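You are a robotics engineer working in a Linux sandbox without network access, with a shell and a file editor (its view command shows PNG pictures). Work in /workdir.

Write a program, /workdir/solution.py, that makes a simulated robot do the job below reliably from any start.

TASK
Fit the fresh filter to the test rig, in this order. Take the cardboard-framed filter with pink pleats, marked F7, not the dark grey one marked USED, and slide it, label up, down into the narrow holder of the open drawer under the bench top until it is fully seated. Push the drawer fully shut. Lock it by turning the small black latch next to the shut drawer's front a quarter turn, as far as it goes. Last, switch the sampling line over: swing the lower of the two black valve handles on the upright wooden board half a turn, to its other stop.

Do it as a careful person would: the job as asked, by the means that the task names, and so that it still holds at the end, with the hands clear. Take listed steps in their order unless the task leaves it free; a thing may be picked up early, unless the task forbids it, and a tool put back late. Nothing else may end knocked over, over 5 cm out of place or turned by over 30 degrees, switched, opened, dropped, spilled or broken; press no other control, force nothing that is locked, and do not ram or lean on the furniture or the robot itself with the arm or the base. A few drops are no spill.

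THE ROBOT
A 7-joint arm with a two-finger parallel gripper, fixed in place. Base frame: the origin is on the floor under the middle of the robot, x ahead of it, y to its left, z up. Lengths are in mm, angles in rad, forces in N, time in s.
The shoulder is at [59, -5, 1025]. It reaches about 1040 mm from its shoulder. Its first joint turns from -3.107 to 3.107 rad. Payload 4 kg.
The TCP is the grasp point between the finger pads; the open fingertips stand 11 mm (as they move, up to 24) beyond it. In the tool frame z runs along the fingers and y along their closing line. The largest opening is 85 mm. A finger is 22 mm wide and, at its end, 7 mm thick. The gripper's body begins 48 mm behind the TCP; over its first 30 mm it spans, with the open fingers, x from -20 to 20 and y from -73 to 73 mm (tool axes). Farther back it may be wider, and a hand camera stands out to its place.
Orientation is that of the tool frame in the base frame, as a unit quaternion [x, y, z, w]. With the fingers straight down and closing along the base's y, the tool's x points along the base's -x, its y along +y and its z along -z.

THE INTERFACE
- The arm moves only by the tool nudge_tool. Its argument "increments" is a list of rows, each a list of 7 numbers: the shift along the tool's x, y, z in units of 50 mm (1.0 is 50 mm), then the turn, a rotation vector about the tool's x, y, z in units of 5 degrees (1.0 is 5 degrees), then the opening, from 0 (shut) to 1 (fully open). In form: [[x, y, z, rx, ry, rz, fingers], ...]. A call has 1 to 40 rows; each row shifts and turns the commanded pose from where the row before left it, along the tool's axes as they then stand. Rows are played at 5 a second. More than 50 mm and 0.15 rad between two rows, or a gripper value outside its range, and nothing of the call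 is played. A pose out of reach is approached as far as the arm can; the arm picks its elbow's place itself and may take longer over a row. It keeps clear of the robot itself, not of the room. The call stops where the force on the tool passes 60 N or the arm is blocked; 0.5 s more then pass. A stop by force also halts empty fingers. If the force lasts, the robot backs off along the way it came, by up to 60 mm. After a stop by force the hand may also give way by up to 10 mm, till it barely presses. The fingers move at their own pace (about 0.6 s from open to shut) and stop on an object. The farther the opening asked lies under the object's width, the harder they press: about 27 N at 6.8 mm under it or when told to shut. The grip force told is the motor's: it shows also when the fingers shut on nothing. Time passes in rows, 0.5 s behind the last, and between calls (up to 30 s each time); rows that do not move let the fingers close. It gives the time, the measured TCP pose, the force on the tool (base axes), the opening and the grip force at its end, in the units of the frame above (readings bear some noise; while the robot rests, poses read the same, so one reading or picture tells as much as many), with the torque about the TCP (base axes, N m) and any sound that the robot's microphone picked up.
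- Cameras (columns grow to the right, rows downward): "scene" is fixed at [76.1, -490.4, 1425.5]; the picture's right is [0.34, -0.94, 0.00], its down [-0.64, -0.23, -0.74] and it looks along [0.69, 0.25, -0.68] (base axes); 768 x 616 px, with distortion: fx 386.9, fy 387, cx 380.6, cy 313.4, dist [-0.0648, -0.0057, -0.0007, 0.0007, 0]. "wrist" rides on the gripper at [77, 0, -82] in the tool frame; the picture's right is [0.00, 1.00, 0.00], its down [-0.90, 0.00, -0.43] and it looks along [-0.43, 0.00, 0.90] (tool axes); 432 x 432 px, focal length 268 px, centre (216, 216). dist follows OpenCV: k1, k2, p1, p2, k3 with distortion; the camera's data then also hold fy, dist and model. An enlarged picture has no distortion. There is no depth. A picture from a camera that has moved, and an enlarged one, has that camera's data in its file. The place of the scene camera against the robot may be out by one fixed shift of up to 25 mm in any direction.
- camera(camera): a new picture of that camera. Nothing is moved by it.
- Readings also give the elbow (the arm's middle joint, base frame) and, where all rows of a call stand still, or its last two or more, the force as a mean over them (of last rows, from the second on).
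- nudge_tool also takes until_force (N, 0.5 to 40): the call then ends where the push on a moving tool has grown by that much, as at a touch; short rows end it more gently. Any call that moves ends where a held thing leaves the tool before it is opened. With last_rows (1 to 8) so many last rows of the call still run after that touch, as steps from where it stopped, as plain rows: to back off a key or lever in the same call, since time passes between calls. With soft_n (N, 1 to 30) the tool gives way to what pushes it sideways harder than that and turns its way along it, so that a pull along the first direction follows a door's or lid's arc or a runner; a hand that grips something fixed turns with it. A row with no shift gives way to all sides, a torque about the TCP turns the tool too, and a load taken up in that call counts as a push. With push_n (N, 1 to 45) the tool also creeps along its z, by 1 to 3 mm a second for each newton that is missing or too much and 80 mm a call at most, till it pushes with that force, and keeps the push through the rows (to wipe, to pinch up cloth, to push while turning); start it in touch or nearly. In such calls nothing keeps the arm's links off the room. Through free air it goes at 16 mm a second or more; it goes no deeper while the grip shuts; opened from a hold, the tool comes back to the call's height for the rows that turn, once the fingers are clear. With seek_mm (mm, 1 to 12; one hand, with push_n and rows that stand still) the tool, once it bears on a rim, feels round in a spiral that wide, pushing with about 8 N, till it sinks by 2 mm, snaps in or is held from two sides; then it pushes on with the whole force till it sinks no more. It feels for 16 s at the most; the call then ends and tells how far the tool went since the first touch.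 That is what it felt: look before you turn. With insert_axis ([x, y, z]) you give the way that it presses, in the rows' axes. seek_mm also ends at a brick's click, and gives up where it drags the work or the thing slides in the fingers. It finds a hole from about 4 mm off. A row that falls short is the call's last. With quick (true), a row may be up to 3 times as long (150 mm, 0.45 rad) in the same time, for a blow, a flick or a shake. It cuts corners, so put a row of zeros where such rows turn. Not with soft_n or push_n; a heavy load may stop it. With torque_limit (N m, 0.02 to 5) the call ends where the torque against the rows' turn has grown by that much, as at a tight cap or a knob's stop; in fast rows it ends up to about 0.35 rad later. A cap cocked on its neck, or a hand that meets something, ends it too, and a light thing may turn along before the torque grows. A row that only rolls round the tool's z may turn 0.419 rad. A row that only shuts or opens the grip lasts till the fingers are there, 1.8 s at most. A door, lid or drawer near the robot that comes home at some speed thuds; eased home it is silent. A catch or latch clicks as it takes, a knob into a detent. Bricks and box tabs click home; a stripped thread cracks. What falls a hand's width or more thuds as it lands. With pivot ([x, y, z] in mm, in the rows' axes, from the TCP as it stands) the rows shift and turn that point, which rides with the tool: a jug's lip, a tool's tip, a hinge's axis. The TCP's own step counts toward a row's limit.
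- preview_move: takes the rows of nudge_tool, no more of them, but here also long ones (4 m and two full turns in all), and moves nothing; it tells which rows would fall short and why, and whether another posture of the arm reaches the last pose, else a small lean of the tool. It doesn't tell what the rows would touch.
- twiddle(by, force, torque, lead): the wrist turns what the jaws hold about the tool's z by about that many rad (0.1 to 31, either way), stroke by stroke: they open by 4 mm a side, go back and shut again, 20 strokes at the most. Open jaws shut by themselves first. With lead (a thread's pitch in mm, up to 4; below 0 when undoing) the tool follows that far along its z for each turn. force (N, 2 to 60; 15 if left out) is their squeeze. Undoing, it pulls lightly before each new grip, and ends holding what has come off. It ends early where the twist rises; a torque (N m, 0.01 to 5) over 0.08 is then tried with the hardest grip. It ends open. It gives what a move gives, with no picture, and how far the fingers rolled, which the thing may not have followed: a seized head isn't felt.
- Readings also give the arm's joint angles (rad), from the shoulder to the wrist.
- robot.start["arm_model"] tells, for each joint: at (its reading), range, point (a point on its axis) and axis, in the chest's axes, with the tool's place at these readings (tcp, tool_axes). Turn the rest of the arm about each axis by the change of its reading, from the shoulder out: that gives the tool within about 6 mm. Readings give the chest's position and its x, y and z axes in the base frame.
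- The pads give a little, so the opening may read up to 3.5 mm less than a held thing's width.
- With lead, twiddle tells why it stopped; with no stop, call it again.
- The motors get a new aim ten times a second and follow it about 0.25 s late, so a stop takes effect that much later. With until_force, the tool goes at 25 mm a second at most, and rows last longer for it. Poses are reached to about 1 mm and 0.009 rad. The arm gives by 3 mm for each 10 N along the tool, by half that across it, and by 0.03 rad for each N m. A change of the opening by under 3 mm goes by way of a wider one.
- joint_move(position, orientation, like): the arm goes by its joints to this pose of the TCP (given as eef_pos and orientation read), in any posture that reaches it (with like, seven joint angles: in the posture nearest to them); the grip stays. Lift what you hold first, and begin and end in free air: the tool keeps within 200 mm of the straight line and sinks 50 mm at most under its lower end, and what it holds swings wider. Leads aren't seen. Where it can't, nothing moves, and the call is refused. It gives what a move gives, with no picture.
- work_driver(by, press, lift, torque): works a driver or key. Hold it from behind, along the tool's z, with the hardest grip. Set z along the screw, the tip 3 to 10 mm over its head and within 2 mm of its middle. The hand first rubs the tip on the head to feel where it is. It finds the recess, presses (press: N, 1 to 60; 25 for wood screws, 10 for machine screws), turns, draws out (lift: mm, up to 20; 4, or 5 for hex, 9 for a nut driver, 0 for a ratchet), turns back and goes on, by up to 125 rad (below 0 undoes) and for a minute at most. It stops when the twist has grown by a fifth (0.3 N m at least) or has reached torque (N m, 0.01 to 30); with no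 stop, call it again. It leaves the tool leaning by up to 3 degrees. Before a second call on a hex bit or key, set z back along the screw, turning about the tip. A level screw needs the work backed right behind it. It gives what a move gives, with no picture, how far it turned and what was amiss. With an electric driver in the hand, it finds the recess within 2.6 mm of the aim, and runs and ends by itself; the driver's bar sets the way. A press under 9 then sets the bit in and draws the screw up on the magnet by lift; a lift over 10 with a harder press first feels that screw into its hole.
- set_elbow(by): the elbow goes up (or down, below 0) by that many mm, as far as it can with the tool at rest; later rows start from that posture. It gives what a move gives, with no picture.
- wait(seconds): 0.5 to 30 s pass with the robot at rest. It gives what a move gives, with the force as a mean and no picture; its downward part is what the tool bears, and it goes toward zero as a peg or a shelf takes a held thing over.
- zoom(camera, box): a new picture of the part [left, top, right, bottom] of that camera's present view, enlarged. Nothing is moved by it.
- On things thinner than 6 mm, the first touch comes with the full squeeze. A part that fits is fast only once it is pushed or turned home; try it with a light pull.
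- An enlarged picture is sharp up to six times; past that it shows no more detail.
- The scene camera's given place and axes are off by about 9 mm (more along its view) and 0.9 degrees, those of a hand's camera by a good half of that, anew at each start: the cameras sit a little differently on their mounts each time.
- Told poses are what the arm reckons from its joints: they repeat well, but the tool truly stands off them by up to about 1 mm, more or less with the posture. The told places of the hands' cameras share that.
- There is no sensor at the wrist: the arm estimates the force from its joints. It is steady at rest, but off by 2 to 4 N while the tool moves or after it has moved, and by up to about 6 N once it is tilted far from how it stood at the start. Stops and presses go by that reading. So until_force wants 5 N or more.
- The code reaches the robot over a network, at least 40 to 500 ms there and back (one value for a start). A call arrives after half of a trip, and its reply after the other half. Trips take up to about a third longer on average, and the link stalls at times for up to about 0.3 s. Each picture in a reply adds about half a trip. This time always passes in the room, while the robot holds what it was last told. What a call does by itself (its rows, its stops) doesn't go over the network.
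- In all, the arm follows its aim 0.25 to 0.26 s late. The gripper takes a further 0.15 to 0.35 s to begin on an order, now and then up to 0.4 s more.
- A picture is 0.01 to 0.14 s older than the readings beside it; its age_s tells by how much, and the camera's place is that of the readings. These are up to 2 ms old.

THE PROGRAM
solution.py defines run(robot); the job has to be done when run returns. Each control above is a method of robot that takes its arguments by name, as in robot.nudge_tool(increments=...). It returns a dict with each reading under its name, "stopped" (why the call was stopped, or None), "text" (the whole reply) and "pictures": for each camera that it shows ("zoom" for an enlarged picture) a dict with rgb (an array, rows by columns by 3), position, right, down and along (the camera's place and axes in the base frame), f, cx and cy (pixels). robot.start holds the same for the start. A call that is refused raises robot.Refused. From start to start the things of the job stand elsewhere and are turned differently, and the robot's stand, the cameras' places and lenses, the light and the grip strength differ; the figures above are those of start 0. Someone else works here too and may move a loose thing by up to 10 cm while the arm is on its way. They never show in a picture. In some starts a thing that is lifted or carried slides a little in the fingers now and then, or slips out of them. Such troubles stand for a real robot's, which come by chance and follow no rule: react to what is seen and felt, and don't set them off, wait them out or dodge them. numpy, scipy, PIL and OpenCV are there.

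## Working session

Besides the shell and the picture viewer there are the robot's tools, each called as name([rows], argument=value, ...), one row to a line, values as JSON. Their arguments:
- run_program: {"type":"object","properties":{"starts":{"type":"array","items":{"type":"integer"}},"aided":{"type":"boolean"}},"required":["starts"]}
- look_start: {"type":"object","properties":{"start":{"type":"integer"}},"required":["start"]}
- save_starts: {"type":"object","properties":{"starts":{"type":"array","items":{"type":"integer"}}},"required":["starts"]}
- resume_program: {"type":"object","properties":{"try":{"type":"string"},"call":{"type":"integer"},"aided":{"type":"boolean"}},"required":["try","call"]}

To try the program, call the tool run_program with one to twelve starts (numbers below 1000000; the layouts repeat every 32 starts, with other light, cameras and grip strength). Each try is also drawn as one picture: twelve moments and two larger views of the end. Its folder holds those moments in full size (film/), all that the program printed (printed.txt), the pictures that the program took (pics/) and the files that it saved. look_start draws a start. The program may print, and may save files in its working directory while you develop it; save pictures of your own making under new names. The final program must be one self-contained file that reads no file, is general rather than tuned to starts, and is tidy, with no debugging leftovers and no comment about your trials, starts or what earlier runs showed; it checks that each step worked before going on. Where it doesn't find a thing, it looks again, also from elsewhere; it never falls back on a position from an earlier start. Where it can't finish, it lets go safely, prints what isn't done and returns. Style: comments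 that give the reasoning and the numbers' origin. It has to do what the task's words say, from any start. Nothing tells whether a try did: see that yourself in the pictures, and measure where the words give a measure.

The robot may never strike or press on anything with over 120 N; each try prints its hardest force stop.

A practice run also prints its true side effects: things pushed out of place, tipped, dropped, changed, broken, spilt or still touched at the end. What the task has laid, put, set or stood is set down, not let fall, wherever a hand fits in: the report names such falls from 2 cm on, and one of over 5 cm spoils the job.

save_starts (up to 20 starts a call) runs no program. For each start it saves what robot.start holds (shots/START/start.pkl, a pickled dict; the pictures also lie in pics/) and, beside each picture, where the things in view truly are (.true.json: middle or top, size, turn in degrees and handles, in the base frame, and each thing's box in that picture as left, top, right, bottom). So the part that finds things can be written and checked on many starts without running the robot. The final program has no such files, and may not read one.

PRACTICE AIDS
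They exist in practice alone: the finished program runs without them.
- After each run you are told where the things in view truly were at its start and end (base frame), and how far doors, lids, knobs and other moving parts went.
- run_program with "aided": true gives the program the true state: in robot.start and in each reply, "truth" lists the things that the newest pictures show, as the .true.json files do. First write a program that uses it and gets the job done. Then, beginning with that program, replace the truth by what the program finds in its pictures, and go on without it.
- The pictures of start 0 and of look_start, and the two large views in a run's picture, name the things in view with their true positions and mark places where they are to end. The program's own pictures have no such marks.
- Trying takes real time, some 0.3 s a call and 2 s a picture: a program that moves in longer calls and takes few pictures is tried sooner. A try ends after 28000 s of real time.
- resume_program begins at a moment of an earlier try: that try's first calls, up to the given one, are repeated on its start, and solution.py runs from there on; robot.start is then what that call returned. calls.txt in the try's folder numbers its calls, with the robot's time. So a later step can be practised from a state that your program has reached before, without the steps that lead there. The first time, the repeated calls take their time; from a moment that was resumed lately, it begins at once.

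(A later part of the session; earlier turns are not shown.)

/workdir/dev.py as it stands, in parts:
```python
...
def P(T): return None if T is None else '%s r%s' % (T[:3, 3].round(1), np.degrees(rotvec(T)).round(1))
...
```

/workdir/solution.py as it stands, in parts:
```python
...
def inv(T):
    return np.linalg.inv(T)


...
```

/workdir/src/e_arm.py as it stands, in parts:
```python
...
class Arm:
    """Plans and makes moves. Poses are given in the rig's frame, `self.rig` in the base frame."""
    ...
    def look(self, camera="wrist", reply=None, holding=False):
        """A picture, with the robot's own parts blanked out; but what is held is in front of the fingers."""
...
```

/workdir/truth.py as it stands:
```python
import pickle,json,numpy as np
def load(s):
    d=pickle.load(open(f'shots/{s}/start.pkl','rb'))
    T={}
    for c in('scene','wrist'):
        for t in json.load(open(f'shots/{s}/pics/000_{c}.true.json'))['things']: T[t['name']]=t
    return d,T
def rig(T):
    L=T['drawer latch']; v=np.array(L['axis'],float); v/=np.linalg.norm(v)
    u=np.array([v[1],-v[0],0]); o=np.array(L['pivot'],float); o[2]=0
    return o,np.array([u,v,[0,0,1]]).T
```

```bash
cd /workdir && cat src/f_see.py
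```

```text
# ---------------------------------------------------------------- finding things

# How far the cameras sit off their told poses (three shifts, three turns).
SCENE_SPREAD = [13, 13, 16, 0.011, 0.011, 0.011]
WRIST_SPREAD = [4, 4, 5, 0.007, 0.007, 0.007]


def small(x):
    """A correction: three shifts and three turns."""
    return pose(x[:3], x[3:6])


def level(x):
    """A correction on a level surface: two shifts and a turn."""
    return pose((x[0], x[1], 0), Z * x[2])


def front_edges(boxes, spacing):
    """The edges that show from anywhere before the bench and above it."""
    points, directions = box_edges(boxes, spacing)
    shown = np.all([unhidden(points, np.array([x, -700, 1400.0]), boxes) for x in (-700, 300)], 0)
    return points[shown], directions[shown]


def best_fit(view, spread, found):
    """Of the best-scoring stands (poses of the base in the rig's frame, with the camera's height error),
    the one that fits best once refined: the rig's pose, the camera's in the rig's frame, and the tally."""
    fits = []
    for stand, _ in sorted(found, key=lambda pair: -pair[1])[:6]:
        rig = inv(shifted(stand, -stand[2, 3] * Z))
        sight = Sight(view, lambda x: inv(rig @ level(x[6:])) @ view.told @ small(x),
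                      *shown_edges(view, stand @ view.told, LANDMARKS))
        x, tally = fit([sight], spread + [60, 60, 0.05], (6, 5, 4, 3, 3, 2, 2),
                       start=[*(stand[2, 3] * view.told[2, :3]), 0, 0, 0, 0, 0, 0])
        fits.append((rig @ level(x[6:]), sight.camera(x), tally[0]))
    return max(fits, key=lambda f: f[2].prod())


def rig_from_afar(view, spread):
    """Seek the rig in a wide picture: the robot may face any way, from any place where it could reach the drawer."""
    maps = edge_maps(view, 3)
    whole = front_edges(BENCH + [BOARD, FRONT] + HOLDER[:1], 20)
    points, directions = front_edges(BENCH, 30)
    long = (np.abs(directions[:, 0]) > 1) & (points[:, 2] > 800)

    def best(stands, model, cells, count):
        return peaks(matches(view, maps, stands @ view.told, *model), stands, cells, count)

    # The bench's long edges tell the heading and the distance; all else then tells the place along it.
    # The camera's errors in height and tilt add up to as much as 35 mm, so its height is searched too.
    found = []
    for z in (-32, -16, 0, 16, 32):
        for T, _ in best(on_floor([-400], np.arange(-1000, -150, 10), np.radians(np.arange(360)), z),
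                         (points[long], directions[long]), (0, 2, 2), 4):
            found += best(on_floor(np.arange(-1100, 700, 10), T[1, 3] + np.arange(-10, 11, 10),
                                   rotvec(T)[2] + np.radians((-0.7, 0, 0.7)), z), whole, (4, 2, 2), 2)
    return best_fit(view, spread, found)


def rig_from_near(view, rough):
    """Seek the rig in a wrist picture, within 60 mm and 2.4 degrees of its rough pose."""
    model = shown_edges(view, inv(rough) @ view.told, LANDMARKS, gap=10)
    maps, found = edge_maps(view, 3), []
    for z in (-10, 0, 10):
        stands = on_floor(np.arange(-60, 61, 4), np.arange(-60, 61, 4), np.radians(np.arange(-3, 4) * 0.8), z) @ inv(rough)
        found += peaks(matches(view, maps, stands @ view.told, *model), stands, (2, 2, 3), 3)
    return best_fit(view, WRIST_SPREAD, found)


class Eyes:
    """Keeps the rig's pose (arm.rig) and the wrist camera's true seat up to date with the pictures so far."""

    def __init__(self, arm, pairs):
        """The pairs are (view, the camera's pose as that view alone tells it)."""
        self.arm = arm
        self.rough = arm.rig
        self.spread = np.array(WRIST_SPREAD + [40, 40, 0.04])
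        self.sights = []

        def misfit(x):
            errors = [inv(alone) @ self.camera(view, x) for view, alone in pairs]
            return np.concatenate([x / self.spread] + [[*E[:3, 3], *(300 * rotvec(E))] for E in errors])

        # Corrections to the camera's seat (six) and to the rig's rough pose (three).
        self.x = least_squares(misfit, np.zeros(9), x_scale=self.spread).x
        self.learn([view for view, _ in pairs])

    def camera(self, view, x=None):
        """Where the picture was taken from, in the rig's frame."""
        x = self.x if x is None else x
        return inv(self.rough @ level(x[6:])) @ view.told @ small(x)

    def learn(self, views):
        self.sights += [Sight(view, partial(self.camera, view), *shown_edges(view, self.camera(view), LANDMARKS))
                        for view in views]
        self.x, _ = fit(self.sights, self.spread, (4, 3, 2, 2), self.x)
        self.arm.rig = self.rough @ level(self.x[6:])

    def track(self, view, edges, at, free, spread):
        """The pose, near `at`, of a thing with these edges, and the share of them that were seen there.
        `free` turns the unknowns into a correction of that pose."""
        camera = self.camera(view)
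        x, tally = fit([Sight(view, lambda x: inv(at @ free(x)) @ camera, *edges)], spread, (6, 4, 3, 2, 2))
        return at @ free(x), tally[0, 1] * (tally[0, 0] >= 20)

    def refine(self, view, parts, at, free, spread, hiders=()):
        """The same for a thing made of boxes."""
        edges = shown_edges(view, inv(at) @ self.camera(view), parts, moved(inv(at), hiders))
        return self.track(view, edges, at, free, spread)

    def labels(self, view, x0, x1, y0, y1, z):
        """Upright filters with their tops at height z, found by their labels, which stand out far better
        than cream card on a white bench: {text: pose}."""
        xs, ys = np.arange(x0 - 50, x1 + 50, LABEL_PIXEL), np.arange(y1 + 50, y0 - 50, -LABEL_PIXEL)
        px = view.pixels(apply(inv(self.camera(view)), np.stack(np.broadcast_arrays(xs, ys[:, None], z), -1)))
        grey, seen = 16 * np.sqrt(sample(view.rgb, px).mean(2)), view.sees(px).astype(np.float32)
        # Ink is what is darker than all round it within 6 mm; glare only pales it, so its depth is capped.
        grey = cv2.GaussianBlur(np.where(seen, grey, 255), (0, 0), 0.5)
        paper = cv2.morphologyEx(grey, cv2.MORPH_CLOSE, np.ones((9, 9), np.uint8))
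        dark = np.tanh(3 * (paper - grey) / (paper + 10))
        yaws, likeness = np.arange(0, 360, 5), []
        for yaw in yaws:
            turn = cv2.getRotationMatrix2D(np.subtract(LABEL_PATCH.shape, 1) / 2, yaw - 90.0, 1)
            patch, *inks = (cv2.warpAffine(a, turn, a.shape) for a in (LABEL_PATCH, *LABELS.values()))
            patch /= patch.sum()
            # Normalised correlation over the patch; the constant keeps faint grain from scoring.
            spread = np.sqrt(np.abs(cv2.filter2D(dark * dark, -1, patch) - cv2.filter2D(dark, -1, patch) ** 2) + 0.05 ** 2)
            whole = cv2.filter2D(seen, -1, patch) > 0.8
            inks = [ink - (ink * patch).sum() for ink in inks]
            likeness.append([whole * cv2.filter2D(dark, -1, ink * patch / np.sqrt((ink * ink * patch).sum())) / spread
                             for ink in inks])
        likeness, found = np.array(likeness), {}
        best = maximum_filter(likeness.max((0, 1)), 15)
        for k, text in enumerate(LABELS):
            wins = likeness[:, k] * (likeness[:, k] == best)
            turn, row, col = np.unravel_index(wins.argmax(), wins.shape)
            at = pose((xs[col], ys[row], z - 50), Z * np.radians(yaws[turn]))
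            at, share = self.refine(view, FILTER_PARTS, at, level, (2, 2, 0.04))
            # The arrow alone, or dark clutter, may score 0.8. So the letters must match by themselves too,
            # and a filter's edges must lie round them.
            upright = cv2.getRotationMatrix2D((float(col), float(row)), 90.0 - yaws[turn], 1) + [[0, 0, 32 - col], [0, 0, 32 - row]]
            letters = cv2.matchTemplate(cv2.warpAffine(dark, upright, (65, 65))[LETTERS], LABELS[text][LETTERS],
                                        cv2.TM_CCOEFF_NORMED)
            if wins.max() > 0.7 and letters.max() > 0.5 and share > 0.35:
                found[text] = at
        return found

    def in_hand(self, view, edges, tool, last):
        """The pose in the tool's frame of a held thing with these edges, or None if they don't show.
        Between flat pads it can only slide along the tool's x and z and pitch about its y."""
        camera = self.camera(view)
        # The holder's post may stand right before the lens; its place is good to 1.5 mm.
        shown = unhidden(apply(tool @ last, edges[0]), camera[:3, 3], [Box(b.pose, b.half + 2) for b in HOLDER])
        edges = [a[shown] for a in edges]
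        if shown.sum() < 40:
            return None
        on_end = pose(turn=X * np.pi / 2)  # stands a level grid in that plane
        slides = np.arange(-27, 27.1, 1.5)
        places = tool @ on_end @ on_floor(slides, slides, np.radians(np.arange(-30, 30.1, 1.5))) @ inv(on_end) @ last
        every = shown.sum() // 120 + 1
        score = matches(view, edge_maps(view, 5), inv(places) @ camera, *(a[::every] for a in edges))
        fits = []
        for at in [tool @ last] + [T for T, _ in peaks(score, places, (1, 1, 1), 5)]:
            for _ in range(2):
                at, share = self.track(view, edges, at, small, (5, 0.2, 5, 0.002, 0.08, 0.002))
            # A slide has to show clearly: it must explain a tenth more of the edges than staying put.
            fits.append((share - 0.1 * (apart(at, tool @ last) > 3), at))
        share, at = max(fits, key=lambda pair: pair[0])
        return inv(tool) @ at if share > 0.4 else None

    def turn_of(self, view, handle):
        """By how much the handle stands turned, or None if it doesn't show."""
        angles = np.linspace(-0.1, 1.1, 73) * handle.stop
        turns = np.array([turned(np.eye(4), handle.centre, Y * a) for a in angles])
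        best = matches(view, edge_maps(view, 3), inv(turns) @ self.camera(view), *box_edges(handle.parts, 4)).argmax()
        at, share = self.refine(view, handle.parts, turns[best],
                                lambda x: turned(pose(x[:3]), handle.centre, Y * x[3]), (1.5, 1.5, 1.5, 0.05))
        return angles[best] + rotvec(inv(turns[best]) @ at)[1] if share > 0.3 else None


LABEL_PIXEL = 1.5  # mm


def label(width, *strokes):
    """The ink on a filter's top: pen strokes over an arrow. The points are mm (right, down) from the
    top's middle, as measured in a close picture; it is drawn at 4 pixels a mm and then shrunk."""
    arrow = (-13, 19.3), (3, 19.3), (3, 14.7), (12.3, 23.2), (3, 31.7), (3, 27.1), (-13, 27.1)
    arrow, *strokes = ((195 + 4 * np.array(line)).astype(np.int32) for line in (arrow, *strokes))
    ink = cv2.polylines(cv2.fillPoly(np.zeros((390, 390), np.uint8), [arrow], 255), strokes, False, 255, int(4 * width))
    return cv2.GaussianBlur(cv2.resize(ink, (65, 65), interpolation=cv2.INTER_AREA).astype(np.float32), (0, 0), 0.8)


LABELS = {"F7": label(2.8, [(-12, 3), (-12, -12), (-3, -12)], [(-12, -3.7), (-3, -3.7)],
                      [(2, -12), (10.4, -12), (6, -3), (4.8, 3)]),
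          "USED": label(1.1, [(-13, -8.3), (-13, -1.7), (-8.5, -1.7), (-8.5, -8.3)],
                        [(-1.5, -8.3), (-6, -8.3), (-6, -5.5), (-1.5, -4.5), (-1.5, -1.7), (-6, -1.7)],
                        [(5.5, -8.3), (1, -8.3), (1, -5), (5, -5), (1, -5), (1, -1.7), (5.5, -1.7)],
                        [(7.7, -8.3), (7.7, -1.7), (12.5, -2.5), (12.5, -7.5), (7.7, -8.3)])}
LABEL_PATCH = np.pad(np.ones((55, 21), np.float32), ((4, 6), (22, 22)))  # the label and blank card round it
LETTERS = np.s_[20:38, 22:43]
```

```bash
cd /workdir && cat src/h_job.py
```

```text
# ---------------------------------------------------------------- the job

class Mishap(Trouble):
    """The filter was missed, lost or wouldn't go in; it is worth taking it anew."""


class Job:
    def __init__(self, robot):
        self.arm = Arm(robot)
        self.eyes = None
        self.drawer = DRAWER
        self.others = [ANY_FILTER]  # the used filter; until the bench is searched, all its places
        # While the filter is held: its pose in the tool's frame, its edges, and its poses from bench to seat.
        self.held = self.edges = self.course = None

    @property
    def things(self):
        return ROOM + CONTROLS + self.drawer + self.others

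    def views(self, ways, count):
        """Wrist pictures from up to so many different ones of the viewpoints."""
        arm = self.arm
        for _ in range(count):
            # Over the bench, rise first, so that the way may keep above wherever a filter could stand.
            hand = hand_spheres(85)
            if hand_gap([arm.tool], hand, [ANY_FILTER])[0] < 20:
                arm.move(shifted(arm.tool, (1035 - (apply(arm.tool, hand[:, :3])[:, 2] - hand[:, 3]).min()) * Z))
            arm.fingers(85)
            if not arm.go(ways, self.things, [ANY_FILTER]):
                return
            ways = [way for way in ways if apart(way[1][0], arm.tool) > 100]
            yield arm.look()

    def holder_ways(self):
        # 70 mm of room is twice the error of the rig's rough pose.
        return viewpoints(self.arm, SEAT[:3, 3], (340, 420, 280), (62, 77, 50), self.things, 70)

    def bench_ways(self, x):
        return viewpoints(self.arm, (x, 100, 950), (400, 480), (50, 62, 38), self.things + [ANY_FILTER], 50, 1.5)

    def find_rig(self):
        """Roughly from afar, then to a millimetre from two close views. They differ in roll by a quarter
        turn or more, which tells an error in the wrist camera's seat from one in the rig's place."""
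        arm = self.arm
        view = arm.look("scene", reply=arm.robot.start)
        for camera in ("scene", "wrist", "scene", None):
            rough, _, (points, share) = rig_from_afar(view, WRIST_SPREAD if view.on_hand else SCENE_SPREAD)
            if points * share > 250 and share > 0.55:
                break
            if camera is None:
                raise Trouble("the test rig isn't to be seen")
            # Up is free even in an unknown room; it clears the scene camera's view and widens the hand's.
            arm.move(shifted(arm.tool, 80 * Z))
            view = arm.look(camera)
        arm.rig, pairs = rough, []
        while len(pairs) < 2:
            ways = [way for way in self.holder_ways()
                    if all(unit(way[1][0][:2, 1]) @ unit(camera[:2, 0]) < 0.1 for _, camera in pairs)]
            for view in self.views(ways, 3):
                rig, camera, (points, share) = rig_from_near(view, arm.rig)
                if points > 300 and share > 0.6:
                    arm.rig = rig
                    pairs.append((view, camera))
                    break
            else:
                raise Trouble("the drawer's holder isn't to be seen")
        self.eyes = Eyes(arm, pairs)

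    def note_filters(self, view):
        """Keep track of the used filter, and give the fresh one's pose if it is in the view."""
        found = self.eyes.labels(view, -560, 480, 10, 210, BENCH_TOP + 100)
        if "USED" in found:
            self.others = moved(found["USED"], [FILTER])
        return found.get("F7")

    def find_filter(self):
        """Look along the bench, from more places while either filter is missing."""
        at = None
        for x in (-200, 100, -60, -380, 280):
            for view in self.views(self.bench_ways(x), 1):
                self.eyes.learn([view])
                seen = self.note_filters(view)
                at = at if seen is None else seen
            if at is not None and all(other is not ANY_FILTER for other in self.others):
                break
        if at is None:
            raise Trouble("no filter marked F7 stands on the bench")
        self.others = [other for other in self.others if other is not ANY_FILTER]
        return at

    def approach_filter(self):
        """Bring the hand before the fresh filter. Gives the tool's course to the seat, and the grip."""
        arm, at, blind = self.arm, None, []
        for _ in range(8):
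            if at is None:
                at = self.find_filter()
            arm.fingers(STRADDLE)
            ways = [way for way in filter_ways(arm, at, self.others) if all(apart(way[1][0], T) > 20 for T in blind)]
            way = arm.go(ways, self.things, moved(at, [FILTER]))
            if way is None:
                raise Trouble("the arm has no way to take the filter to the holder")
            # Things may have been moved meanwhile: go on only if they stand as was planned for.
            planned, others = at, self.others
            at = self.note_filters(arm.look())
            if at is None:
                blind.append(arm.tool)
            elif apart(at, planned) < 6 and all(apart(a.pose, b.pose) < 10 for a, b in zip(others, self.others)):
                _, course, grip = way
                return [at @ inv(planned) @ T for T in course[:4]] + course[4:], grip
        raise Trouble("the filter wouldn't stay where it was seen")

    def take_filter(self):
        arm = self.arm
        (ready, astride, *course), grip = self.approach_filter()
        self.course = [T @ inv(grip) for T in course]
        if not arm.move(astride, course[0], step=5, until_force=10):
            arm.fingers(0)
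        if not 30 < arm.opening < 42:
            arm.fingers(STRADDLE)
            arm.glide(astride, ready)
            raise Mishap("the fingers missed the filter")
        # The pads square the filter up. How it looks now, still on the bench, shows any later slide.
        T = inv(arm.tool) @ self.course[0]
        self.held = aim(*(T[:3, k] * (1, 0, 1) for k in (3, 2, 0)))
        view = arm.look(holding=True)
        self.edges = edges_on(view, inv(arm.tool @ self.held) @ self.eyes.camera(view), FILTER)
        self.carry(self.course[1], step=10)
        if apart(self.held, inv(grip)) > 10:
            raise Mishap("the filter slid in the fingers")

    def measure_hold(self):
        """See how the filter sits in the fingers now."""
        arm = self.arm
        if arm.opening < 20:
            self.held = None
            raise Mishap("the filter slipped out of the fingers")
        held = self.eyes.in_hand(arm.look(holding=True), self.edges, arm.tool, self.held)
        if held is None:
            raise Mishap("the filter doesn't show in the fingers")
        self.held = held

    def carry(self, *places, **options):
        """Take the held filter through these poses of its own, and see how it sits then."""
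        stopped = self.arm.move(*(T @ inv(self.held) for T in places), **options)
        self.measure_hold()
        if stopped:
            raise Mishap("the filter was stopped on its way: " + stopped)

    def lower(self, by):
        """Lower the filter till it bears on something. 8 N is just over the force reading's error."""
        self.arm.move(shifted(self.arm.tool, -by * Z), step=4, until_force=8)

    def seat_filter(self):
        arm = self.arm
        _, _, *way, high, beside, over, seat = self.course
        self.carry(*way, high)
        down = filled(insertion(inv(self.held), seat), 15, 1)
        if hand_gap(down, hand_spheres(STRADDLE), ROOM + DRAWER + self.others).min() < 0:
            raise Mishap("the filter slid so far that the hand has no room at the holder")
        self.carry(beside, step=20)
        # The holder leaves 3 mm all round. If the filter stops on its rim, try again a little aside.
        for aside in ((0, 0), (0, 0), (2.5, 0), (-2.5, 0), (0, 2.5), (0, -2.5)):
            goal = shifted(over, (*aside, 0))
            for _ in range(3):
                self.carry(goal, step=10)
                if apart(arm.tool @ self.held, goal) < 2:
                    break
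            self.lower((goal - seat)[2, 3] + 8)
            self.measure_hold()
            if proud(arm.tool @ self.held) < 4:
                return
            self.carry(shifted(arm.tool @ self.held, (goal - arm.tool @ self.held)[2, 3] * Z), step=10)
        raise Mishap("the filter won't go down into the holder")

    def put_back(self):
        """Retrace the held filter's way and stand it on the bench."""
        arm = self.arm
        way = filled(self.course[1:], 20, 0.12)
        here = np.argmin([apart(T, arm.tool @ self.held) for T in way])
        if here:
            arm.glide(*(T @ inv(self.held) for T in way[here::-1]))
        self.lower((arm.tool @ self.held - self.course[0])[2, 3] + 8)

    def release(self):
        self.arm.fingers(STRADDLE)
        self.held = None
        self.arm.move(shifted(self.arm.tool, 110 * Z), step=20)

    def filter_is_seated(self):
        """Look at the holder: from here, else from two more places."""
        for view in itertools.chain([self.arm.look()], self.views(self.holder_ways(), 2)):
            at = self.eyes.labels(view, -76, -56, -130, -105, SEAT[2, 3] + 50).get("F7")
            if at is not None:
                at, _ = self.eyes.refine(view, FILTER_PARTS, at, small, (3, 3, 6, 0.02, 0.05, 0.02), HOLDER)
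                if proud(at) < 6:
                    return True
        return False

    def fit_filter(self):
        self.find_rig()
        why = "the filter doesn't show seated in the holder"
        for _ in range(5):
            try:
                self.take_filter()
                self.seat_filter()
            except Mishap as mishap:
                why = str(mishap)
                if self.held is not None:
                    self.put_back()
            by_holder = np.linalg.norm((self.arm.tool - SEAT)[:2, 3]) < 100
            self.release()
            if by_holder and self.filter_is_seated():
                self.drawer = DRAWER + moved(SEAT, [FILTER])
                return
        raise Trouble(why)

    def shut_drawer(self):
        arm, slid, loaded = self.arm, 0, self.drawer
        arm.fingers(0)
        for _ in range(3):
            way = arm.go(push_ways(arm, slid), ROOM + CONTROLS + self.others, self.drawer)
            if way is None:
                raise Trouble("the arm has no way to push the drawer")
            _, before, *push, home, _ = way[1]
            arm.glide(before, step=20)
            # The runners take about 5 N; much more means that something is caught. The end is eased home.
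            if not arm.move(*push, shifted(home, -12 * Y), step=12, until_force=20):
                arm.move(shifted(home, 10 * Y), step=1, until_force=15)
            slid = min(TRAVEL, TRAVEL + (arm.tool - home)[1, 3])
            arm.move(shifted(arm.tool, -min(90, 25 + slid) * Y))
            felt = pose(slid * Y)
            seen, share = self.eyes.refine(arm.look(), [FRONT], felt, pose, (1, 5, 1), ROOM[:1])
            self.drawer = moved(felt, loaded)
            # Touch and sight are each good to about 3 mm.
            if slid > TRAVEL - 6 and share > 0.5 and seen[1, 3] > TRAVEL - 6:
                return
        raise Trouble("the drawer won't shut")

    def turn_seen(self, handle, view):
        """How far the handle stands turned: as this view shows it, else one of two more."""
        ways = viewpoints(self.arm, handle.centre, (240, 320), (20, 35), self.things, 30)
        for view in itertools.chain([view], self.views(ways, 2)):
            angle = self.eyes.turn_of(view, handle)
            if angle is not None:
                return angle
        raise Trouble("the %s isn't to be seen" % handle.name)

    def twist(self, handle, start, end):
        """Pinch a handle, turn it to its stop, let go, and see where it stands."""
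        arm, boxes = self.arm, ROOM + self.drawer + self.others
        onward = np.sign(end - start) * Y
        for _ in range(3):
            arm.fingers(handle.width + 14)
            way = arm.go(twist_ways(arm, handle, start, end, boxes), boxes, CONTROLS)
            if way is None:
                raise Trouble("the arm has no way to turn the " + handle.name)
            far, near, *arc, off, away = way[1]
            arm.glide(near, step=20)
            if not arm.move(arc[0], step=5, until_force=15):
                arm.fingers(0)
            if abs(arm.opening - handle.width) < 5:
                # Arm and pads give by up to 0.15 rad, so the hand goes on a little until the stop is felt.
                if not arm.move(*arc[1:-1], torque_limit=1.0):
                    arm.move(turned(arc[-1], handle.centre, 0.2 * onward), angle=0.03, torque_limit=0.6)
            arm.fingers(handle.width + 14)
            # Straight off the handle, then along the planned way out from the nearer end of the turn.
            last = min((arc[0], arc[-1]), key=partial(apart, arm.tool))
            arm.glide(shifted(arm.tool, handle.way_in[1]), step=10)
            arm.glide(shifted(last, handle.way_in[0]))
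            start = self.turn_seen(handle, arm.look())
            if abs(start - end) < 0.12:
                return
        raise Trouble("the %s won't turn to its stop" % handle.name)

    def lock_drawer(self):
        self.twist(LATCH, 0, LATCH.stop)

    def switch_valve(self):
        # The hand has to go low over the bench, so see first where the used filter stands now.
        view = next(self.views(self.bench_ways(-200), 1), None) or self.arm.look()
        self.note_filters(view)
        start = VALVE.stop * round(self.turn_seen(VALVE, view) / VALVE.stop)
        self.twist(VALVE, start, VALVE.stop - start)

    def give_up(self):
        """Let go safely: a held filter only once it stands on the bench again."""
        if self.held is not None:
            self.put_back()
            self.release()
        else:
            self.arm.fingers(max(self.arm.grip, 40))
            self.arm.move(self.arm.tool @ pose((0, 0, -40)), step=5, until_force=10)


def proud(at):
    """By how much the higher end of a filter at this pose stands above its seat."""
    return apply(at, [(-60, 0, 0), (60, 0, 0)])[:, 2].max() - SEAT[2, 3]


def run(robot):
    job = Job(robot)
    steps = {"fitting the filter": job.fit_filter, "shutting the drawer": job.shut_drawer,
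             "locking it": job.lock_drawer, "switching the valve": job.switch_valve}
    for name, step in list(steps.items()):
        try:
            step()
        except (Trouble, robot.Refused) as why:
            with suppress(Trouble, robot.Refused):
                job.give_up()
            print("Stopped: %s. Not done: %s." % (why, ", ".join(steps)))
            if job.held is not None:
                print("The filter couldn't be set down and is still held.")
            return
        del steps[name]
    print("The filter is seated, the drawer shut and locked, and the valve switched.")
```

```bash
cd /workdir && cat t24.py t25.py dev.py trace_dev.txt ed.py && ls runs | head -100
```

```text
exec(open('dev.py').read())
# in-hand tracking against the truth, over all recorded holds
def one(path):
    r=Replay(path); out=[]; E=None
    for n,v in r.V.items():
        if not 30<v.opening<38: E=None; continue
        if 'fine filter' not in v.truth: continue
        tool=r.tool(n); F=r.filt(n); tilt=v.truth['fine filter'].get('tilt')
        if E is None:
            T=inv(tool)@F
            G=aim(*(T[:3,k]*(1,0,1) for k in (3,2,0))); E=edges_on(v,inv(tool@G)@r.e.camera(v),FILTER); out.append('|%d'%len(E[0])); continue
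        H=r.e.in_hand(v,E,tool,G)
        if H is None: out.append('None'); continue
        shown=unhidden(apply(tool@H,E[0]),r.e.camera(v)[:3,3],[Box(b.pose,b.half+2) for b in HOLDER])
        sh=r.e.track(v,[a[shown] for a in E],tool@H,small,[.1]*3+[.001]*3)[1]
        d=(inv(F)@tool@H); out.append('%.1f,%.1f t%.0f/%d s%.2f'%(d[0,3],d[2,3],np.degrees(np.arccos((tool@H)[2,2])),tilt,sh)); G=H
    return path[5:]+' '+'  '.join(out)
from multiprocessing import Pool
with Pool() as p: print('\n'.join(p.map(one,[q for a in sys.argv[1:] for q in sorted(glob.glob('runs/'+a))])))
exec(open('dev.py').read())
ims=[]
for p in sys.argv[1:]:
    r=Replay('runs/'+p); N=[n for n,v in r.V.items() if 30<v.opening<38]
    T=inv(r.tool(N[0]))@r.filt(N[0]); G=aim(*(T[:3,k]*(1,0,1) for k in (3,2,0))); E=edges_on(r.V[N[0]],inv(r.tool(N[0])@G)@r.e.camera(r.V[N[0]]),FILTER)
    for n in (N[0],N[2],N[3]):
        v=r.V[n]; G=r.e.in_hand(v,E,r.tool(n),G); im=(255*(v.rgb/255)**.7).astype('u1'); px=v.pixels(apply(inv(r.e.camera(v))@r.tool(n)@G,E[0])).round().astype(int); im[px[:,1].clip(0,431),px[:,0].clip(0,431)]=(0,255,0); ims.append(im)
save(ims,3)
import pickle,glob,sys,time
for f in sorted(glob.glob('/workdir/src/[a-g]_*.py')): exec(compile(open(f).read(),f,'exec'))
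from truth import load,rig as _rig
np.set_printoptions(precision=2,suppress=True,linewidth=200)
def true_rig(T):
    o,R=_rig(T); return pose(o,R)
def draw(view,camera,boxes,occl=None,scale=2,col=(0,255,0),im=None,spacing=2):
    if im is None: im=cv2.resize((255*(view.rgb/255)**0.7).astype('u1'),None,fx=scale,fy=scale,interpolation=cv2.INTER_CUBIC)
    P,D=box_edges(boxes,spacing); px,n,ok=project_edges(view,camera,P,D)
    ok&=unhidden(P,camera[:3,3],boxes if occl is None else occl)
    p=((px[ok]+.5)*scale).astype(int); im[p[:,1].clip(0,im.shape[0]-1),p[:,0].clip(0,im.shape[1]-1)]=col
    return im
def save(ims,cols,name='pics/m.png'):
    h=max(i.shape[0] for i in ims);w=max(i.shape[1] for i in ims)
    M=np.zeros((h*((len(ims)+cols-1)//cols),w*cols,3),'u1')
    for k,i in enumerate(ims): M[(k//cols)*h:(k//cols)*h+i.shape[0],(k%cols)*w:(k%cols)*w+i.shape[1]]=i
    cv2.imwrite('/workdir/'+name,M[...,::-1])
def recs(path):
    out=[]
    with open(path+'/rec.pkl','rb') as f:
        while True:
            try: out.append(pickle.load(f))
            except EOFError: return out
def truths(R):
    T={}
    for n,k,r in R[::-1]:
        for t in r.get('truth') or []: T[t['name']]=t
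    return T
def rig_of(T):
    L=T['drawer latch']; yaw=np.radians(45*round(np.degrees(np.arctan2(L['axis'][1],L['axis'][0]))/45)-90)
    R=pose(turn=Z*yaw); o=[np.array([*L['pivot'][:2],0.])]
    return pose(np.mean(o,0),Z*yaw)
def stub(R): return Arm(type('R',(),{'start':R[0][2]}))
def views(R,a,cam='wrist'):
    out=[]
    for n,k,r in R:
        if 'joint angles' in r: a.note(r)
        if n in('camera','zoom') and k['camera']==cam: out.append(a.look(cam,r)); out[-1].truth={t['name']:t for t in r.get('truth') or []}; out[-1].in_base=a.in_base; out[-1].opening=a.opening
    return out
def fpose(F): return pose(F['centre'],Z*np.radians(F['yaw']+90))
def face(view, camera, origin, right, down, size):
    u, v = np.meshgrid(*(np.arange(n) - (n - 1) / 2 for n in size))
    px = view.pixels(apply(inv(camera), origin + u[..., None] * right + v[..., None] * down))
    return sample(view.rgb, px), view.sees(px)
class Replay:
    """rebuilds arm/eyes from a record; V[n] is the view of call n"""
        s.R=R=recs(path); s.a=a=stub(R); s.V={}
        for i,(n,k,r) in enumerate(R):
            if 'joint angles' in r: a.note(r)
            if n in('camera','zoom'):
                v=s.V[i]=a.look(k['camera'],r,holding=30<a.opening<38); v.truth={t['name']:t for t in r.get('truth') or []}; v.in_base=a.in_base; v.opening=a.opening; v.q=a.q
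        W=[v for v in s.V.values() if v.on_hand]
        T=truths(R); a.rig=rig_of(T) if T else rig_from_afar(stub(R).look('scene',reply=R[0][2]),SCENE_SPREAD)[0]; s.true=a.rig
        s.e=Eyes(a,[(v,rig_from_near(v,a.rig)[1]) for v in W[:2]]); s.e.learn(W[2:3])
    def filt(s,n,name='fine filter'): return inv(s.a.rig)@fpose(s.V[n].truth[name])
    def tool(s,n): return inv(s.a.rig)@s.V[n].in_base
def P(T): return None if T is None else '%s r%s' % (T[:3, 3].round(1), np.degrees(rotvec(T)).round(1))
def shade(v,im): 
    m=cv2.resize(v.usable.astype('u1'),im.shape[1::-1],interpolation=0)==0; im[m,2]=np.minimum(im[m,2].astype(int)+50,255); return im

# ---- development only: records and a log
import pickle, traceback, time
np.set_printoptions(precision=1, suppress=True, linewidth=250)
_log = open('log.txt', 'w', buffering=1)
def L(*a): print(*a, file=_log)
def P(T): return None if T is None else '%s r%s' % (T[:3, 3], np.degrees(rotvec(T)))
class Rec:
    def __init__(s, robot):
        s.robot = robot; s.start = robot.start; s.Refused = robot.Refused; s.f = open('rec.pkl', 'wb'); pickle.dump(('start', {}, robot.start), s.f); s.n = 0; s.truth = {}
    def __getattr__(s, n):
        def call(**k):
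            try: r = getattr(s.robot, n)(**k)
            except s.Refused as e: L('REFUSED', n, e); raise
            s.n += 1; pickle.dump((n, k, r), s.f); s.f.flush(); a = _J[0].arm
            if 'eef_pos' in r and n not in ('camera', 'zoom'):
                L('  #%d' % s.n, n[:5], len(k.get('increments', '')), 't%.0f' % r['time_s'], apply(inv(a.rig), r['eef_pos']), 'F', a.rig[:3, :3].T @ r['contact_force'], 'op', r['opening'], r.get('heard') or '', (r['stopped'] or '')[:70])
            else: L('  #%d' % s.n, n)
            s.truth = {t['name']: t for t in r.get('truth') or []}
            return r
        return call
_J = []
def wrap(owner, name, say):
    f = owner[name] if isinstance(owner, dict) else getattr(owner, name)
    def g(*a, **k):
        r = f(*a, **k); L(name, say(r, *a)); return r
    if isinstance(owner, dict): owner[name] = g
    else: setattr(owner, name, g)
def TF(a):
    F = a.robot.truth.get('fine filter')
    return F and (inv(a.rig) @ pose(F['centre'], Z * np.radians(F['yaw'] + 90)))
def tf(a): return 'TRUE %s tilt %s' % (P(TF(a)), a.robot.truth['fine filter'].get('tilt')) if 'fine filter' in a.robot.truth else ''
wrap(globals(), 'rig_from_afar', lambda r, *a: (P(r[0]), r[2] * [1, 100]))
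wrap(globals(), 'rig_from_near', lambda r, *a: (P(r[0]), r[2] * [1, 100]))
wrap(Eyes, 'learn', lambda r, e, *a: (P(e.arm.rig), P(small(e.x))))
wrap(Eyes, 'labels', lambda r, e, *a: '%s %s' % ({k: P(v) for k, v in r.items()}, tf(e.arm)))
wrap(Eyes, 'in_hand', lambda r, e, v, edges, tool, last: 'None' if r is None else 'moved %s at %s %s' % (P(inv(last) @ r), P(tool @ r), tf(e.arm)))
wrap(Eyes, 'turn_of', lambda r, *a: r and round(np.degrees(r), 1))
wrap(globals(), 'proud', lambda r, *a: round(r, 1))
_tinit = Trouble.__init__
Trouble.__init__ = lambda s, *a: (L('TROUBLE', *a), _tinit(s, *a))[1]
_refine = Eyes.refine
def refine(e, view, parts, at, *a):
    r = _refine(e, view, parts, at, *a); L('      refine', P(inv(at) @ r[0]), round(r[1], 2)) if a[0] is not level else None; e.share = r[1]; return r
Eyes.refine = refine
wrap(Arm, 'go', lambda r, a, w, *x: 'cpu%.0f %d ways; %s q %s' % (time.process_time(), len(w), r and 'cost %.1f %s' % (r[0], P(r[2]) if len(r) > 2 else ''), np.round(a.q, 2).tolist()))
_init = Job.__init__
def init(j, robot): _J.append(j); _init(j, robot)
Job.__init__ = init
_run = run
def run(robot):
    try: _run(Rec(robot))
    except Exception as e: L(traceback.format_exc()); print('EXC', repr(e)[:200])
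def sub(f,a,b):
    f='/workdir/'+f; s=open(f).read(); assert s.count(a)==1,(f,a,s.count(a)); open(f,'w').write(s.replace(a,b))
002_start1
004_start0
005_start0
006_start12
006_start2
006_start9
007_start0
008_start1
008_start12
008_start17
008_start21
008_start22
008_start29
008_start4
008_start8
009_start1
009_start2
009_start3
010_start1
010_start17
010_start2
010_start22
010_start29
010_start4
011_start10
011_start11
011_start12
011_start13
011_start14
011_start17
011_start29
011_start5
011_start6
011_start7
011_start8
011_start9
```

```bash
cd /workdir && time python3 t24.py '011_*' '010_*' '009_*' && python3 t25.py 011_start17 011_start6 011_start10
```

```text
011_start10 |829  0.6,-0.3 t8/8 s0.92  -0.8,0.4 t0/0 s0.85  0.1,0.5 t0/0 s0.88  -0.1,-0.2 t0/0 s0.86  -0.1,0.0 t0/0 s0.82  |790  -1.2,-0.5 t8/9 s0.97  -1.1,-0.0 t0/1 s0.90  -0.4,-0.5 t0/1 s0.91  -1.0,-0.2 t0/0 s0.91  -0.8,-0.3 t0/0 s0.83  |779  -0.2,0.2 t8/7 s0.92  0.2,2.2 t4/3 s0.71  0.4,-4.8 t2/1 s0.54  -0.2,1.8 t1/1 s0.68  0.0,1.6 t0/0 s0.69  1.0,0.3 t0/0 s0.44  0.4,-0.0 t0/0 s0.64
011_start11 |742  -0.3,-0.1 t0/0 s0.94  -0.8,0.6 t0/0 s0.79  0.2,0.0 t0/0 s0.82  0.2,0.5 t0/0 s0.80  -0.7,0.2 t0/0 s0.79
011_start12 |606  0.2,1.1 t14/13 s0.92  -0.5,0.9 t0/1 s0.84  -0.6,0.1 t0/1 s0.85  -1.1,0.8 t0/1 s0.85  -0.8,0.7 t0/0 s0.85
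011_start13 |680  -0.2,-0.1 t0/0 s0.83  |690  0.4,0.4 t0/0 s0.92  -0.3,-0.0 t0/0 s0.79  -0.4,0.3 t0/0 s0.80  -0.0,0.3 t0/0 s0.80  -0.3,0.2 t0/0 s0.83
011_start14 |634  0.4,-0.4 t0/0 s0.94  -0.5,-0.5 t0/1 s0.84  -0.8,-0.9 t0/1 s0.82  -0.8,-0.2 t0/1 s0.82  -1.8,-0.6 t0/0 s0.82
011_start17 |738  0.4,0.1 t8/7 s0.86  -1.4,4.1 t1/1 s0.48  0.7,2.2 t3/4 s0.67  1.2,2.4 t1/1 s0.66  0.2,1.2 t3/3 s0.70  -0.4,1.1 t3/3 s0.70  -0.4,1.3 t1/1 s0.68  0.4,0.9 t1/0 s0.67
011_start29 |743  0.1,0.4 t14/15 s0.95  0.8,0.6 t0/1 s0.87  0.6,0.9 t1/1 s0.87  0.3,0.2 t0/1 s0.87  0.4,0.8 t0/1 s0.85
011_start5 |575  -0.1,-0.5 t0/1 s0.99  -0.1,0.6 t0/1 s0.89  -0.1,0.2 t0/1 s0.92  -0.5,0.3 t0/1 s0.91  -0.6,0.6 t0/0 s0.92
011_start6 |771  0.2,0.4 t0/0 s0.93  2.8,-0.8 t0/0 s0.73  2.4,0.1 t0/1 s0.72  2.2,-0.4 t0/1 s0.73  2.8,-0.2 t0/0 s0.72
011_start7 |569  -0.2,-0.0 t0/0 s0.98  -1.2,0.6 t0/1 s0.84  -0.5,0.1 t1/1 s0.89  -0.7,0.2 t1/1 s0.85  -1.3,0.1 t0/0 s0.86
011_start8 |579  -0.5,-0.3 t0/0 s0.96  0.4,0.1 t1/0 s0.86  0.0,0.4 t0/0 s0.86  0.4,-0.4 t0/0 s0.85  0.6,0.5 t1/0 s0.84
011_start9 |685  -0.6,-0.3 t0/0 s0.89  -0.3,-0.3 t0/0 s0.81  0.2,0.1 t0/0 s0.83  0.4,0.1 t1/1 s0.83  -0.1,0.6 t0/0 s0.82
010_start1 |624  0.3,-0.2 t0/0 s0.95  0.3,-0.1 t1/0 s0.88  0.4,0.3 t0/0 s0.91  0.3,-0.1 t0/1 s0.89  0.5,0.8 t0/1 s0.91
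010_start17 
010_start2 |707  -1.1,0.4 t8/7 s0.98  -1.3,-0.3 t0/1 s0.84  -1.4,0.5 t0/1 s0.85  -1.6,-0.1 t0/1 s0.86  -1.2,0.1 t0/0 s0.85
010_start22 |550  0.3,0.4 t8/7 s0.98  -0.3,0.2 t0/0 s0.89  0.0,-0.3 t0/0 s0.95  -0.7,0.7 t0/0 s0.95  0.2,0.4 t0/0 s0.90
010_start29 
010_start4 |545  -0.2,-0.5 t14/15 s1.00  0.8,-0.2 t1/1 s0.91  0.8,0.3 t1/0 s0.94  1.3,0.8 t0/0 s0.90  1.3,0.6 t0/0 s0.92
009_start1 
009_start2 
009_start3 |566  -0.3,0.3 t1/1 s0.93  0.4,-0.0 t2/2 s0.93  0.0,0.2 t2/2 s0.92  0.8,0.5 t3/3 s0.93  -0.2,0.0 t2/2 s0.92  0.6,0.4 t1/1 s0.90
real	1m37.338s
user	3m1.096s
sys	0m1.207s
```

View /workdir/pics/m.png

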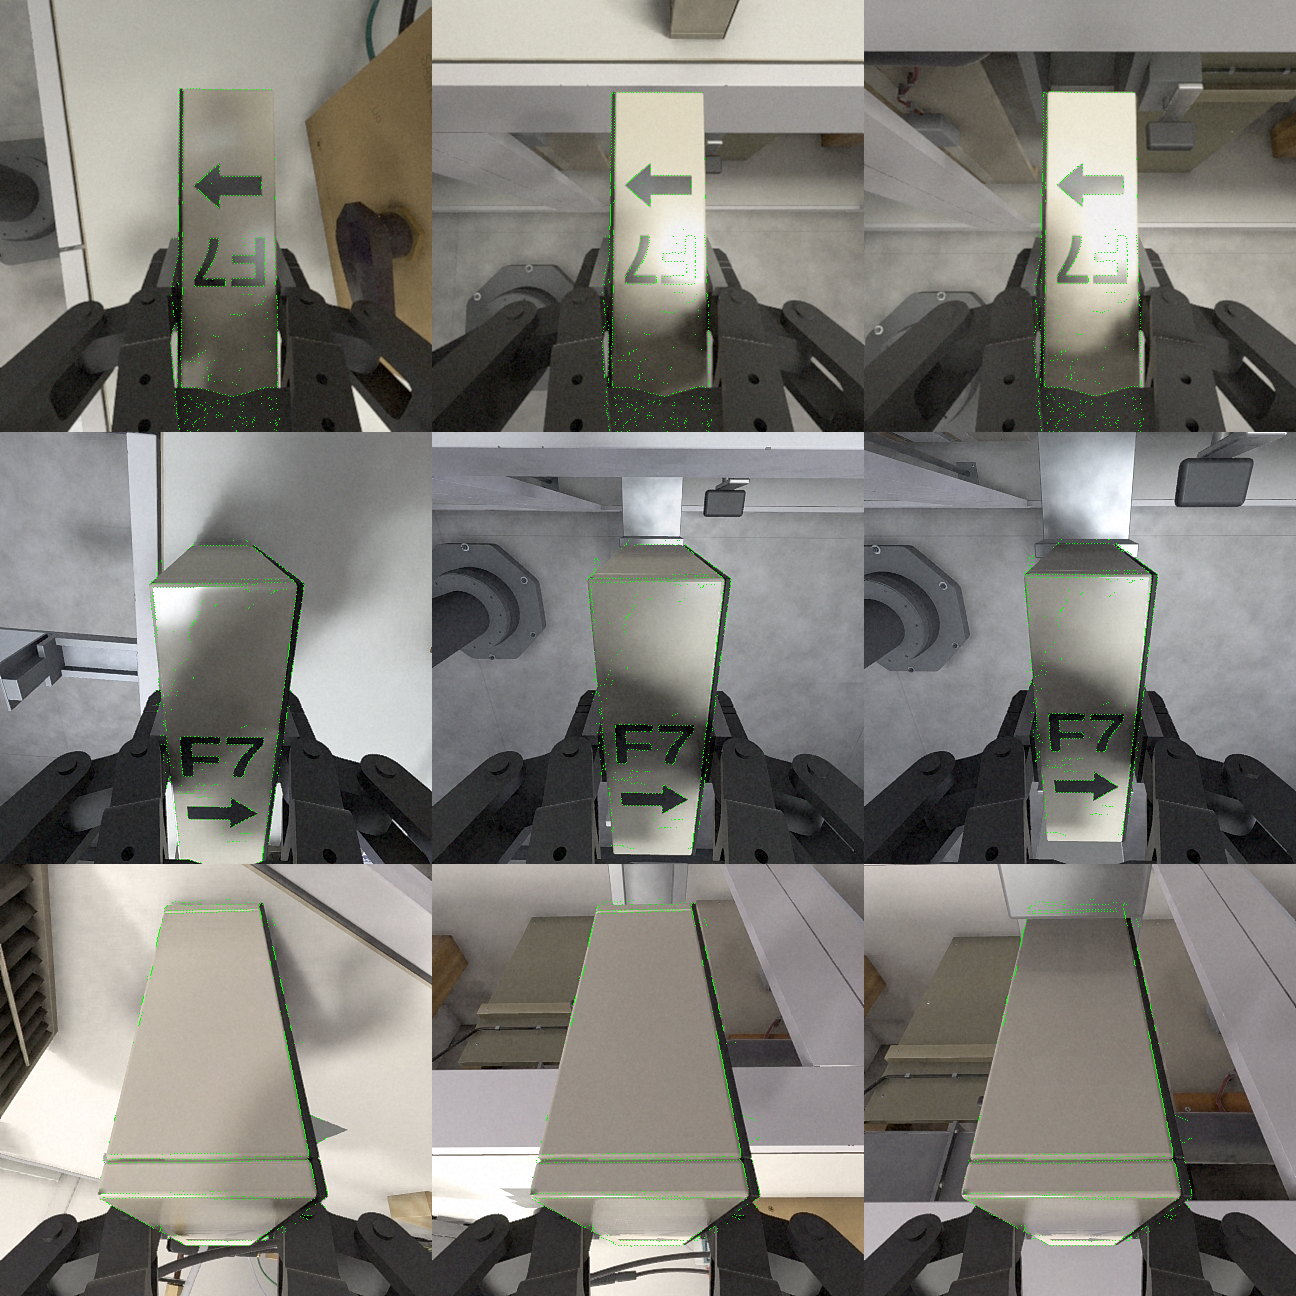

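```bash
cd /workdir && cat > t26.py <<'E'
exec(open('dev.py').read())
for s in range(32):
    try: S=pickle.load(open('shots/%d/start.pkl'%s,'rb'))
    except Exception as e: continue
    a=Arm(type('R',(),{'start':S})); v=a.look('wrist',S); C=inv(a.in_base)@v.told
    bottom=C[:3,:3]@inv(v.K)@[216,432,1]
    print(s,P(C),v.K[0,0].round(),v.rgb.shape,S['pictures']['wrist'].get('dist'),'bottom deg',np.degrees(np.arctan2(bottom[2],-bottom[0])).round(1))
E
python3 t26.py
```

```text
0 [ 76.5   0.4 -81.7] r[-20.  -20.   88.5] 268.0 (432, 432, 3) None bottom deg 25.7
1 [ 77.6  -0.1 -81.8] r[-20.1 -20.   88.4] 268.0 (432, 432, 3) None bottom deg 25.6
2 [ 76.6   0.3 -81.5] r[-20.1 -20.   88.4] 268.0 (432, 432, 3) None bottom deg 25.6
3 [ 76.6   0.5 -81.6] r[-20.1 -20.1  88.4] 268.0 (432, 432, 3) None bottom deg 25.6
4 [ 76.9   0.3 -81.5] r[-20.1 -20.   88.4] 268.0 (432, 432, 3) None bottom deg 25.6
5 [ 76.3  -0.2 -81.6] r[-20.1 -19.9  88.5] 268.0 (432, 432, 3) None bottom deg 25.7
6 [ 76.6   0.4 -81.6] r[-20.1 -20.   88.4] 268.0 (432, 432, 3) None bottom deg 25.6
7 [ 77.4   0.4 -81.7] r[-19.9 -19.9  88.4] 268.0 (432, 432, 3) None bottom deg 25.8
8 [ 77.3  -0.6 -81.3] r[-19.9 -20.1  88.4] 268.0 (432, 432, 3) None bottom deg 25.6
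9 [ 76.4   0.3 -81.5] r[-19.9 -20.   88.3] 268.0 (432, 432, 3) None bottom deg 25.7
10 [ 76.9  -0.3 -81.6] r[-20.1 -20.   88.4] 268.0 (432, 432, 3) None bottom deg 25.6
11 [ 77.3   0.4 -81.6] r[-20.  -20.   88.3] 268.0 (432, 432, 3) None bottom deg 25.7
12 [ 76.9  -0.6 -81.7] r[-20.  -19.9  88.4] 268.0 (432, 432, 3) None bottom deg 25.7
13 [ 77.4   0.4 -81.6] r[-19.9 -19.9  88.4] 268.0 (432, 432, 3) None bottom deg 25.8
14 [ 77.5  -0.1 -81.3] r[-20.  -20.1  88.4] 268.0 (432, 432, 3) None bottom deg 25.6
15 [ 76.3  -0.1 -81.5] r[-20.  -19.8  88.4] 268.0 (432, 432, 3) None bottom deg 25.7
16 [ 77.1  -0.6 -81.4] r[-19.9 -20.   88.4] 268.0 (432, 432, 3) None bottom deg 25.7
17 [ 76.7   0.3 -81.5] r[-20.  -20.   88.4] 268.0 (432, 432, 3) None bottom deg 25.7
18 [ 76.3  -0.4 -81.5] r[-19.9 -19.9  88.3] 268.0 (432, 432, 3) None bottom deg 25.8
19 [ 76.8  -0.1 -81.4] r[-20.  -20.1  88.4] 268.0 (432, 432, 3) None bottom deg 25.6
20 [ 76.5   0.3 -81.3] r[-20.  -20.   88.4] 268.0 (432, 432, 3) None bottom deg 25.7
21 [ 77.3  -0.5 -81.7] r[-19.9 -19.8  88.4] 268.0 (432, 432, 3) None bottom deg 25.8
22 [ 76.6  -0.2 -81.5] r[-19.9 -20.   88.3] 268.0 (432, 432, 3) None bottom deg 25.7
23 [ 76.6  -0.4 -81.5] r[-19.9 -20.1  88.3] 268.0 (432, 432, 3) None bottom deg 25.6
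24 [ 77.2   0.1 -81.3] r[-20.  -20.   88.3] 268.0 (432, 432, 3) None bottom deg 25.7
25 [ 77.    0.3 -81.6] r[-20.  -19.9  88.5] 268.0 (432, 432, 3) None bottom deg 25.8
26 [ 76.4   0.1 -81.8] r[-20.1 -19.9  88.3] 268.0 (432, 432, 3) None bottom deg 25.7
27 [ 77.4   0.8 -81.5] r[-19.9 -19.9  88.4] 268.0 (432, 432, 3) None bottom deg 25.8
28 [ 76.9   0.3 -81.5] r[-20.  -19.9  88.4] 268.0 (432, 432, 3) None bottom deg 25.7
29 [ 76.6   0.  -81.3] r[-20.1 -20.1  88.4] 268.0 (432, 432, 3) None bottom deg 25.6
30 [ 77.2  -0.  -81.5] r[-20.1 -20.   88.4] 268.0 (432, 432, 3) None bottom deg 25.6
31 [ 77.5   0.3 -81.5] r[-20.1 -20.1  88.3] 268.0 (432, 432, 3) None bottom deg 25.6
```

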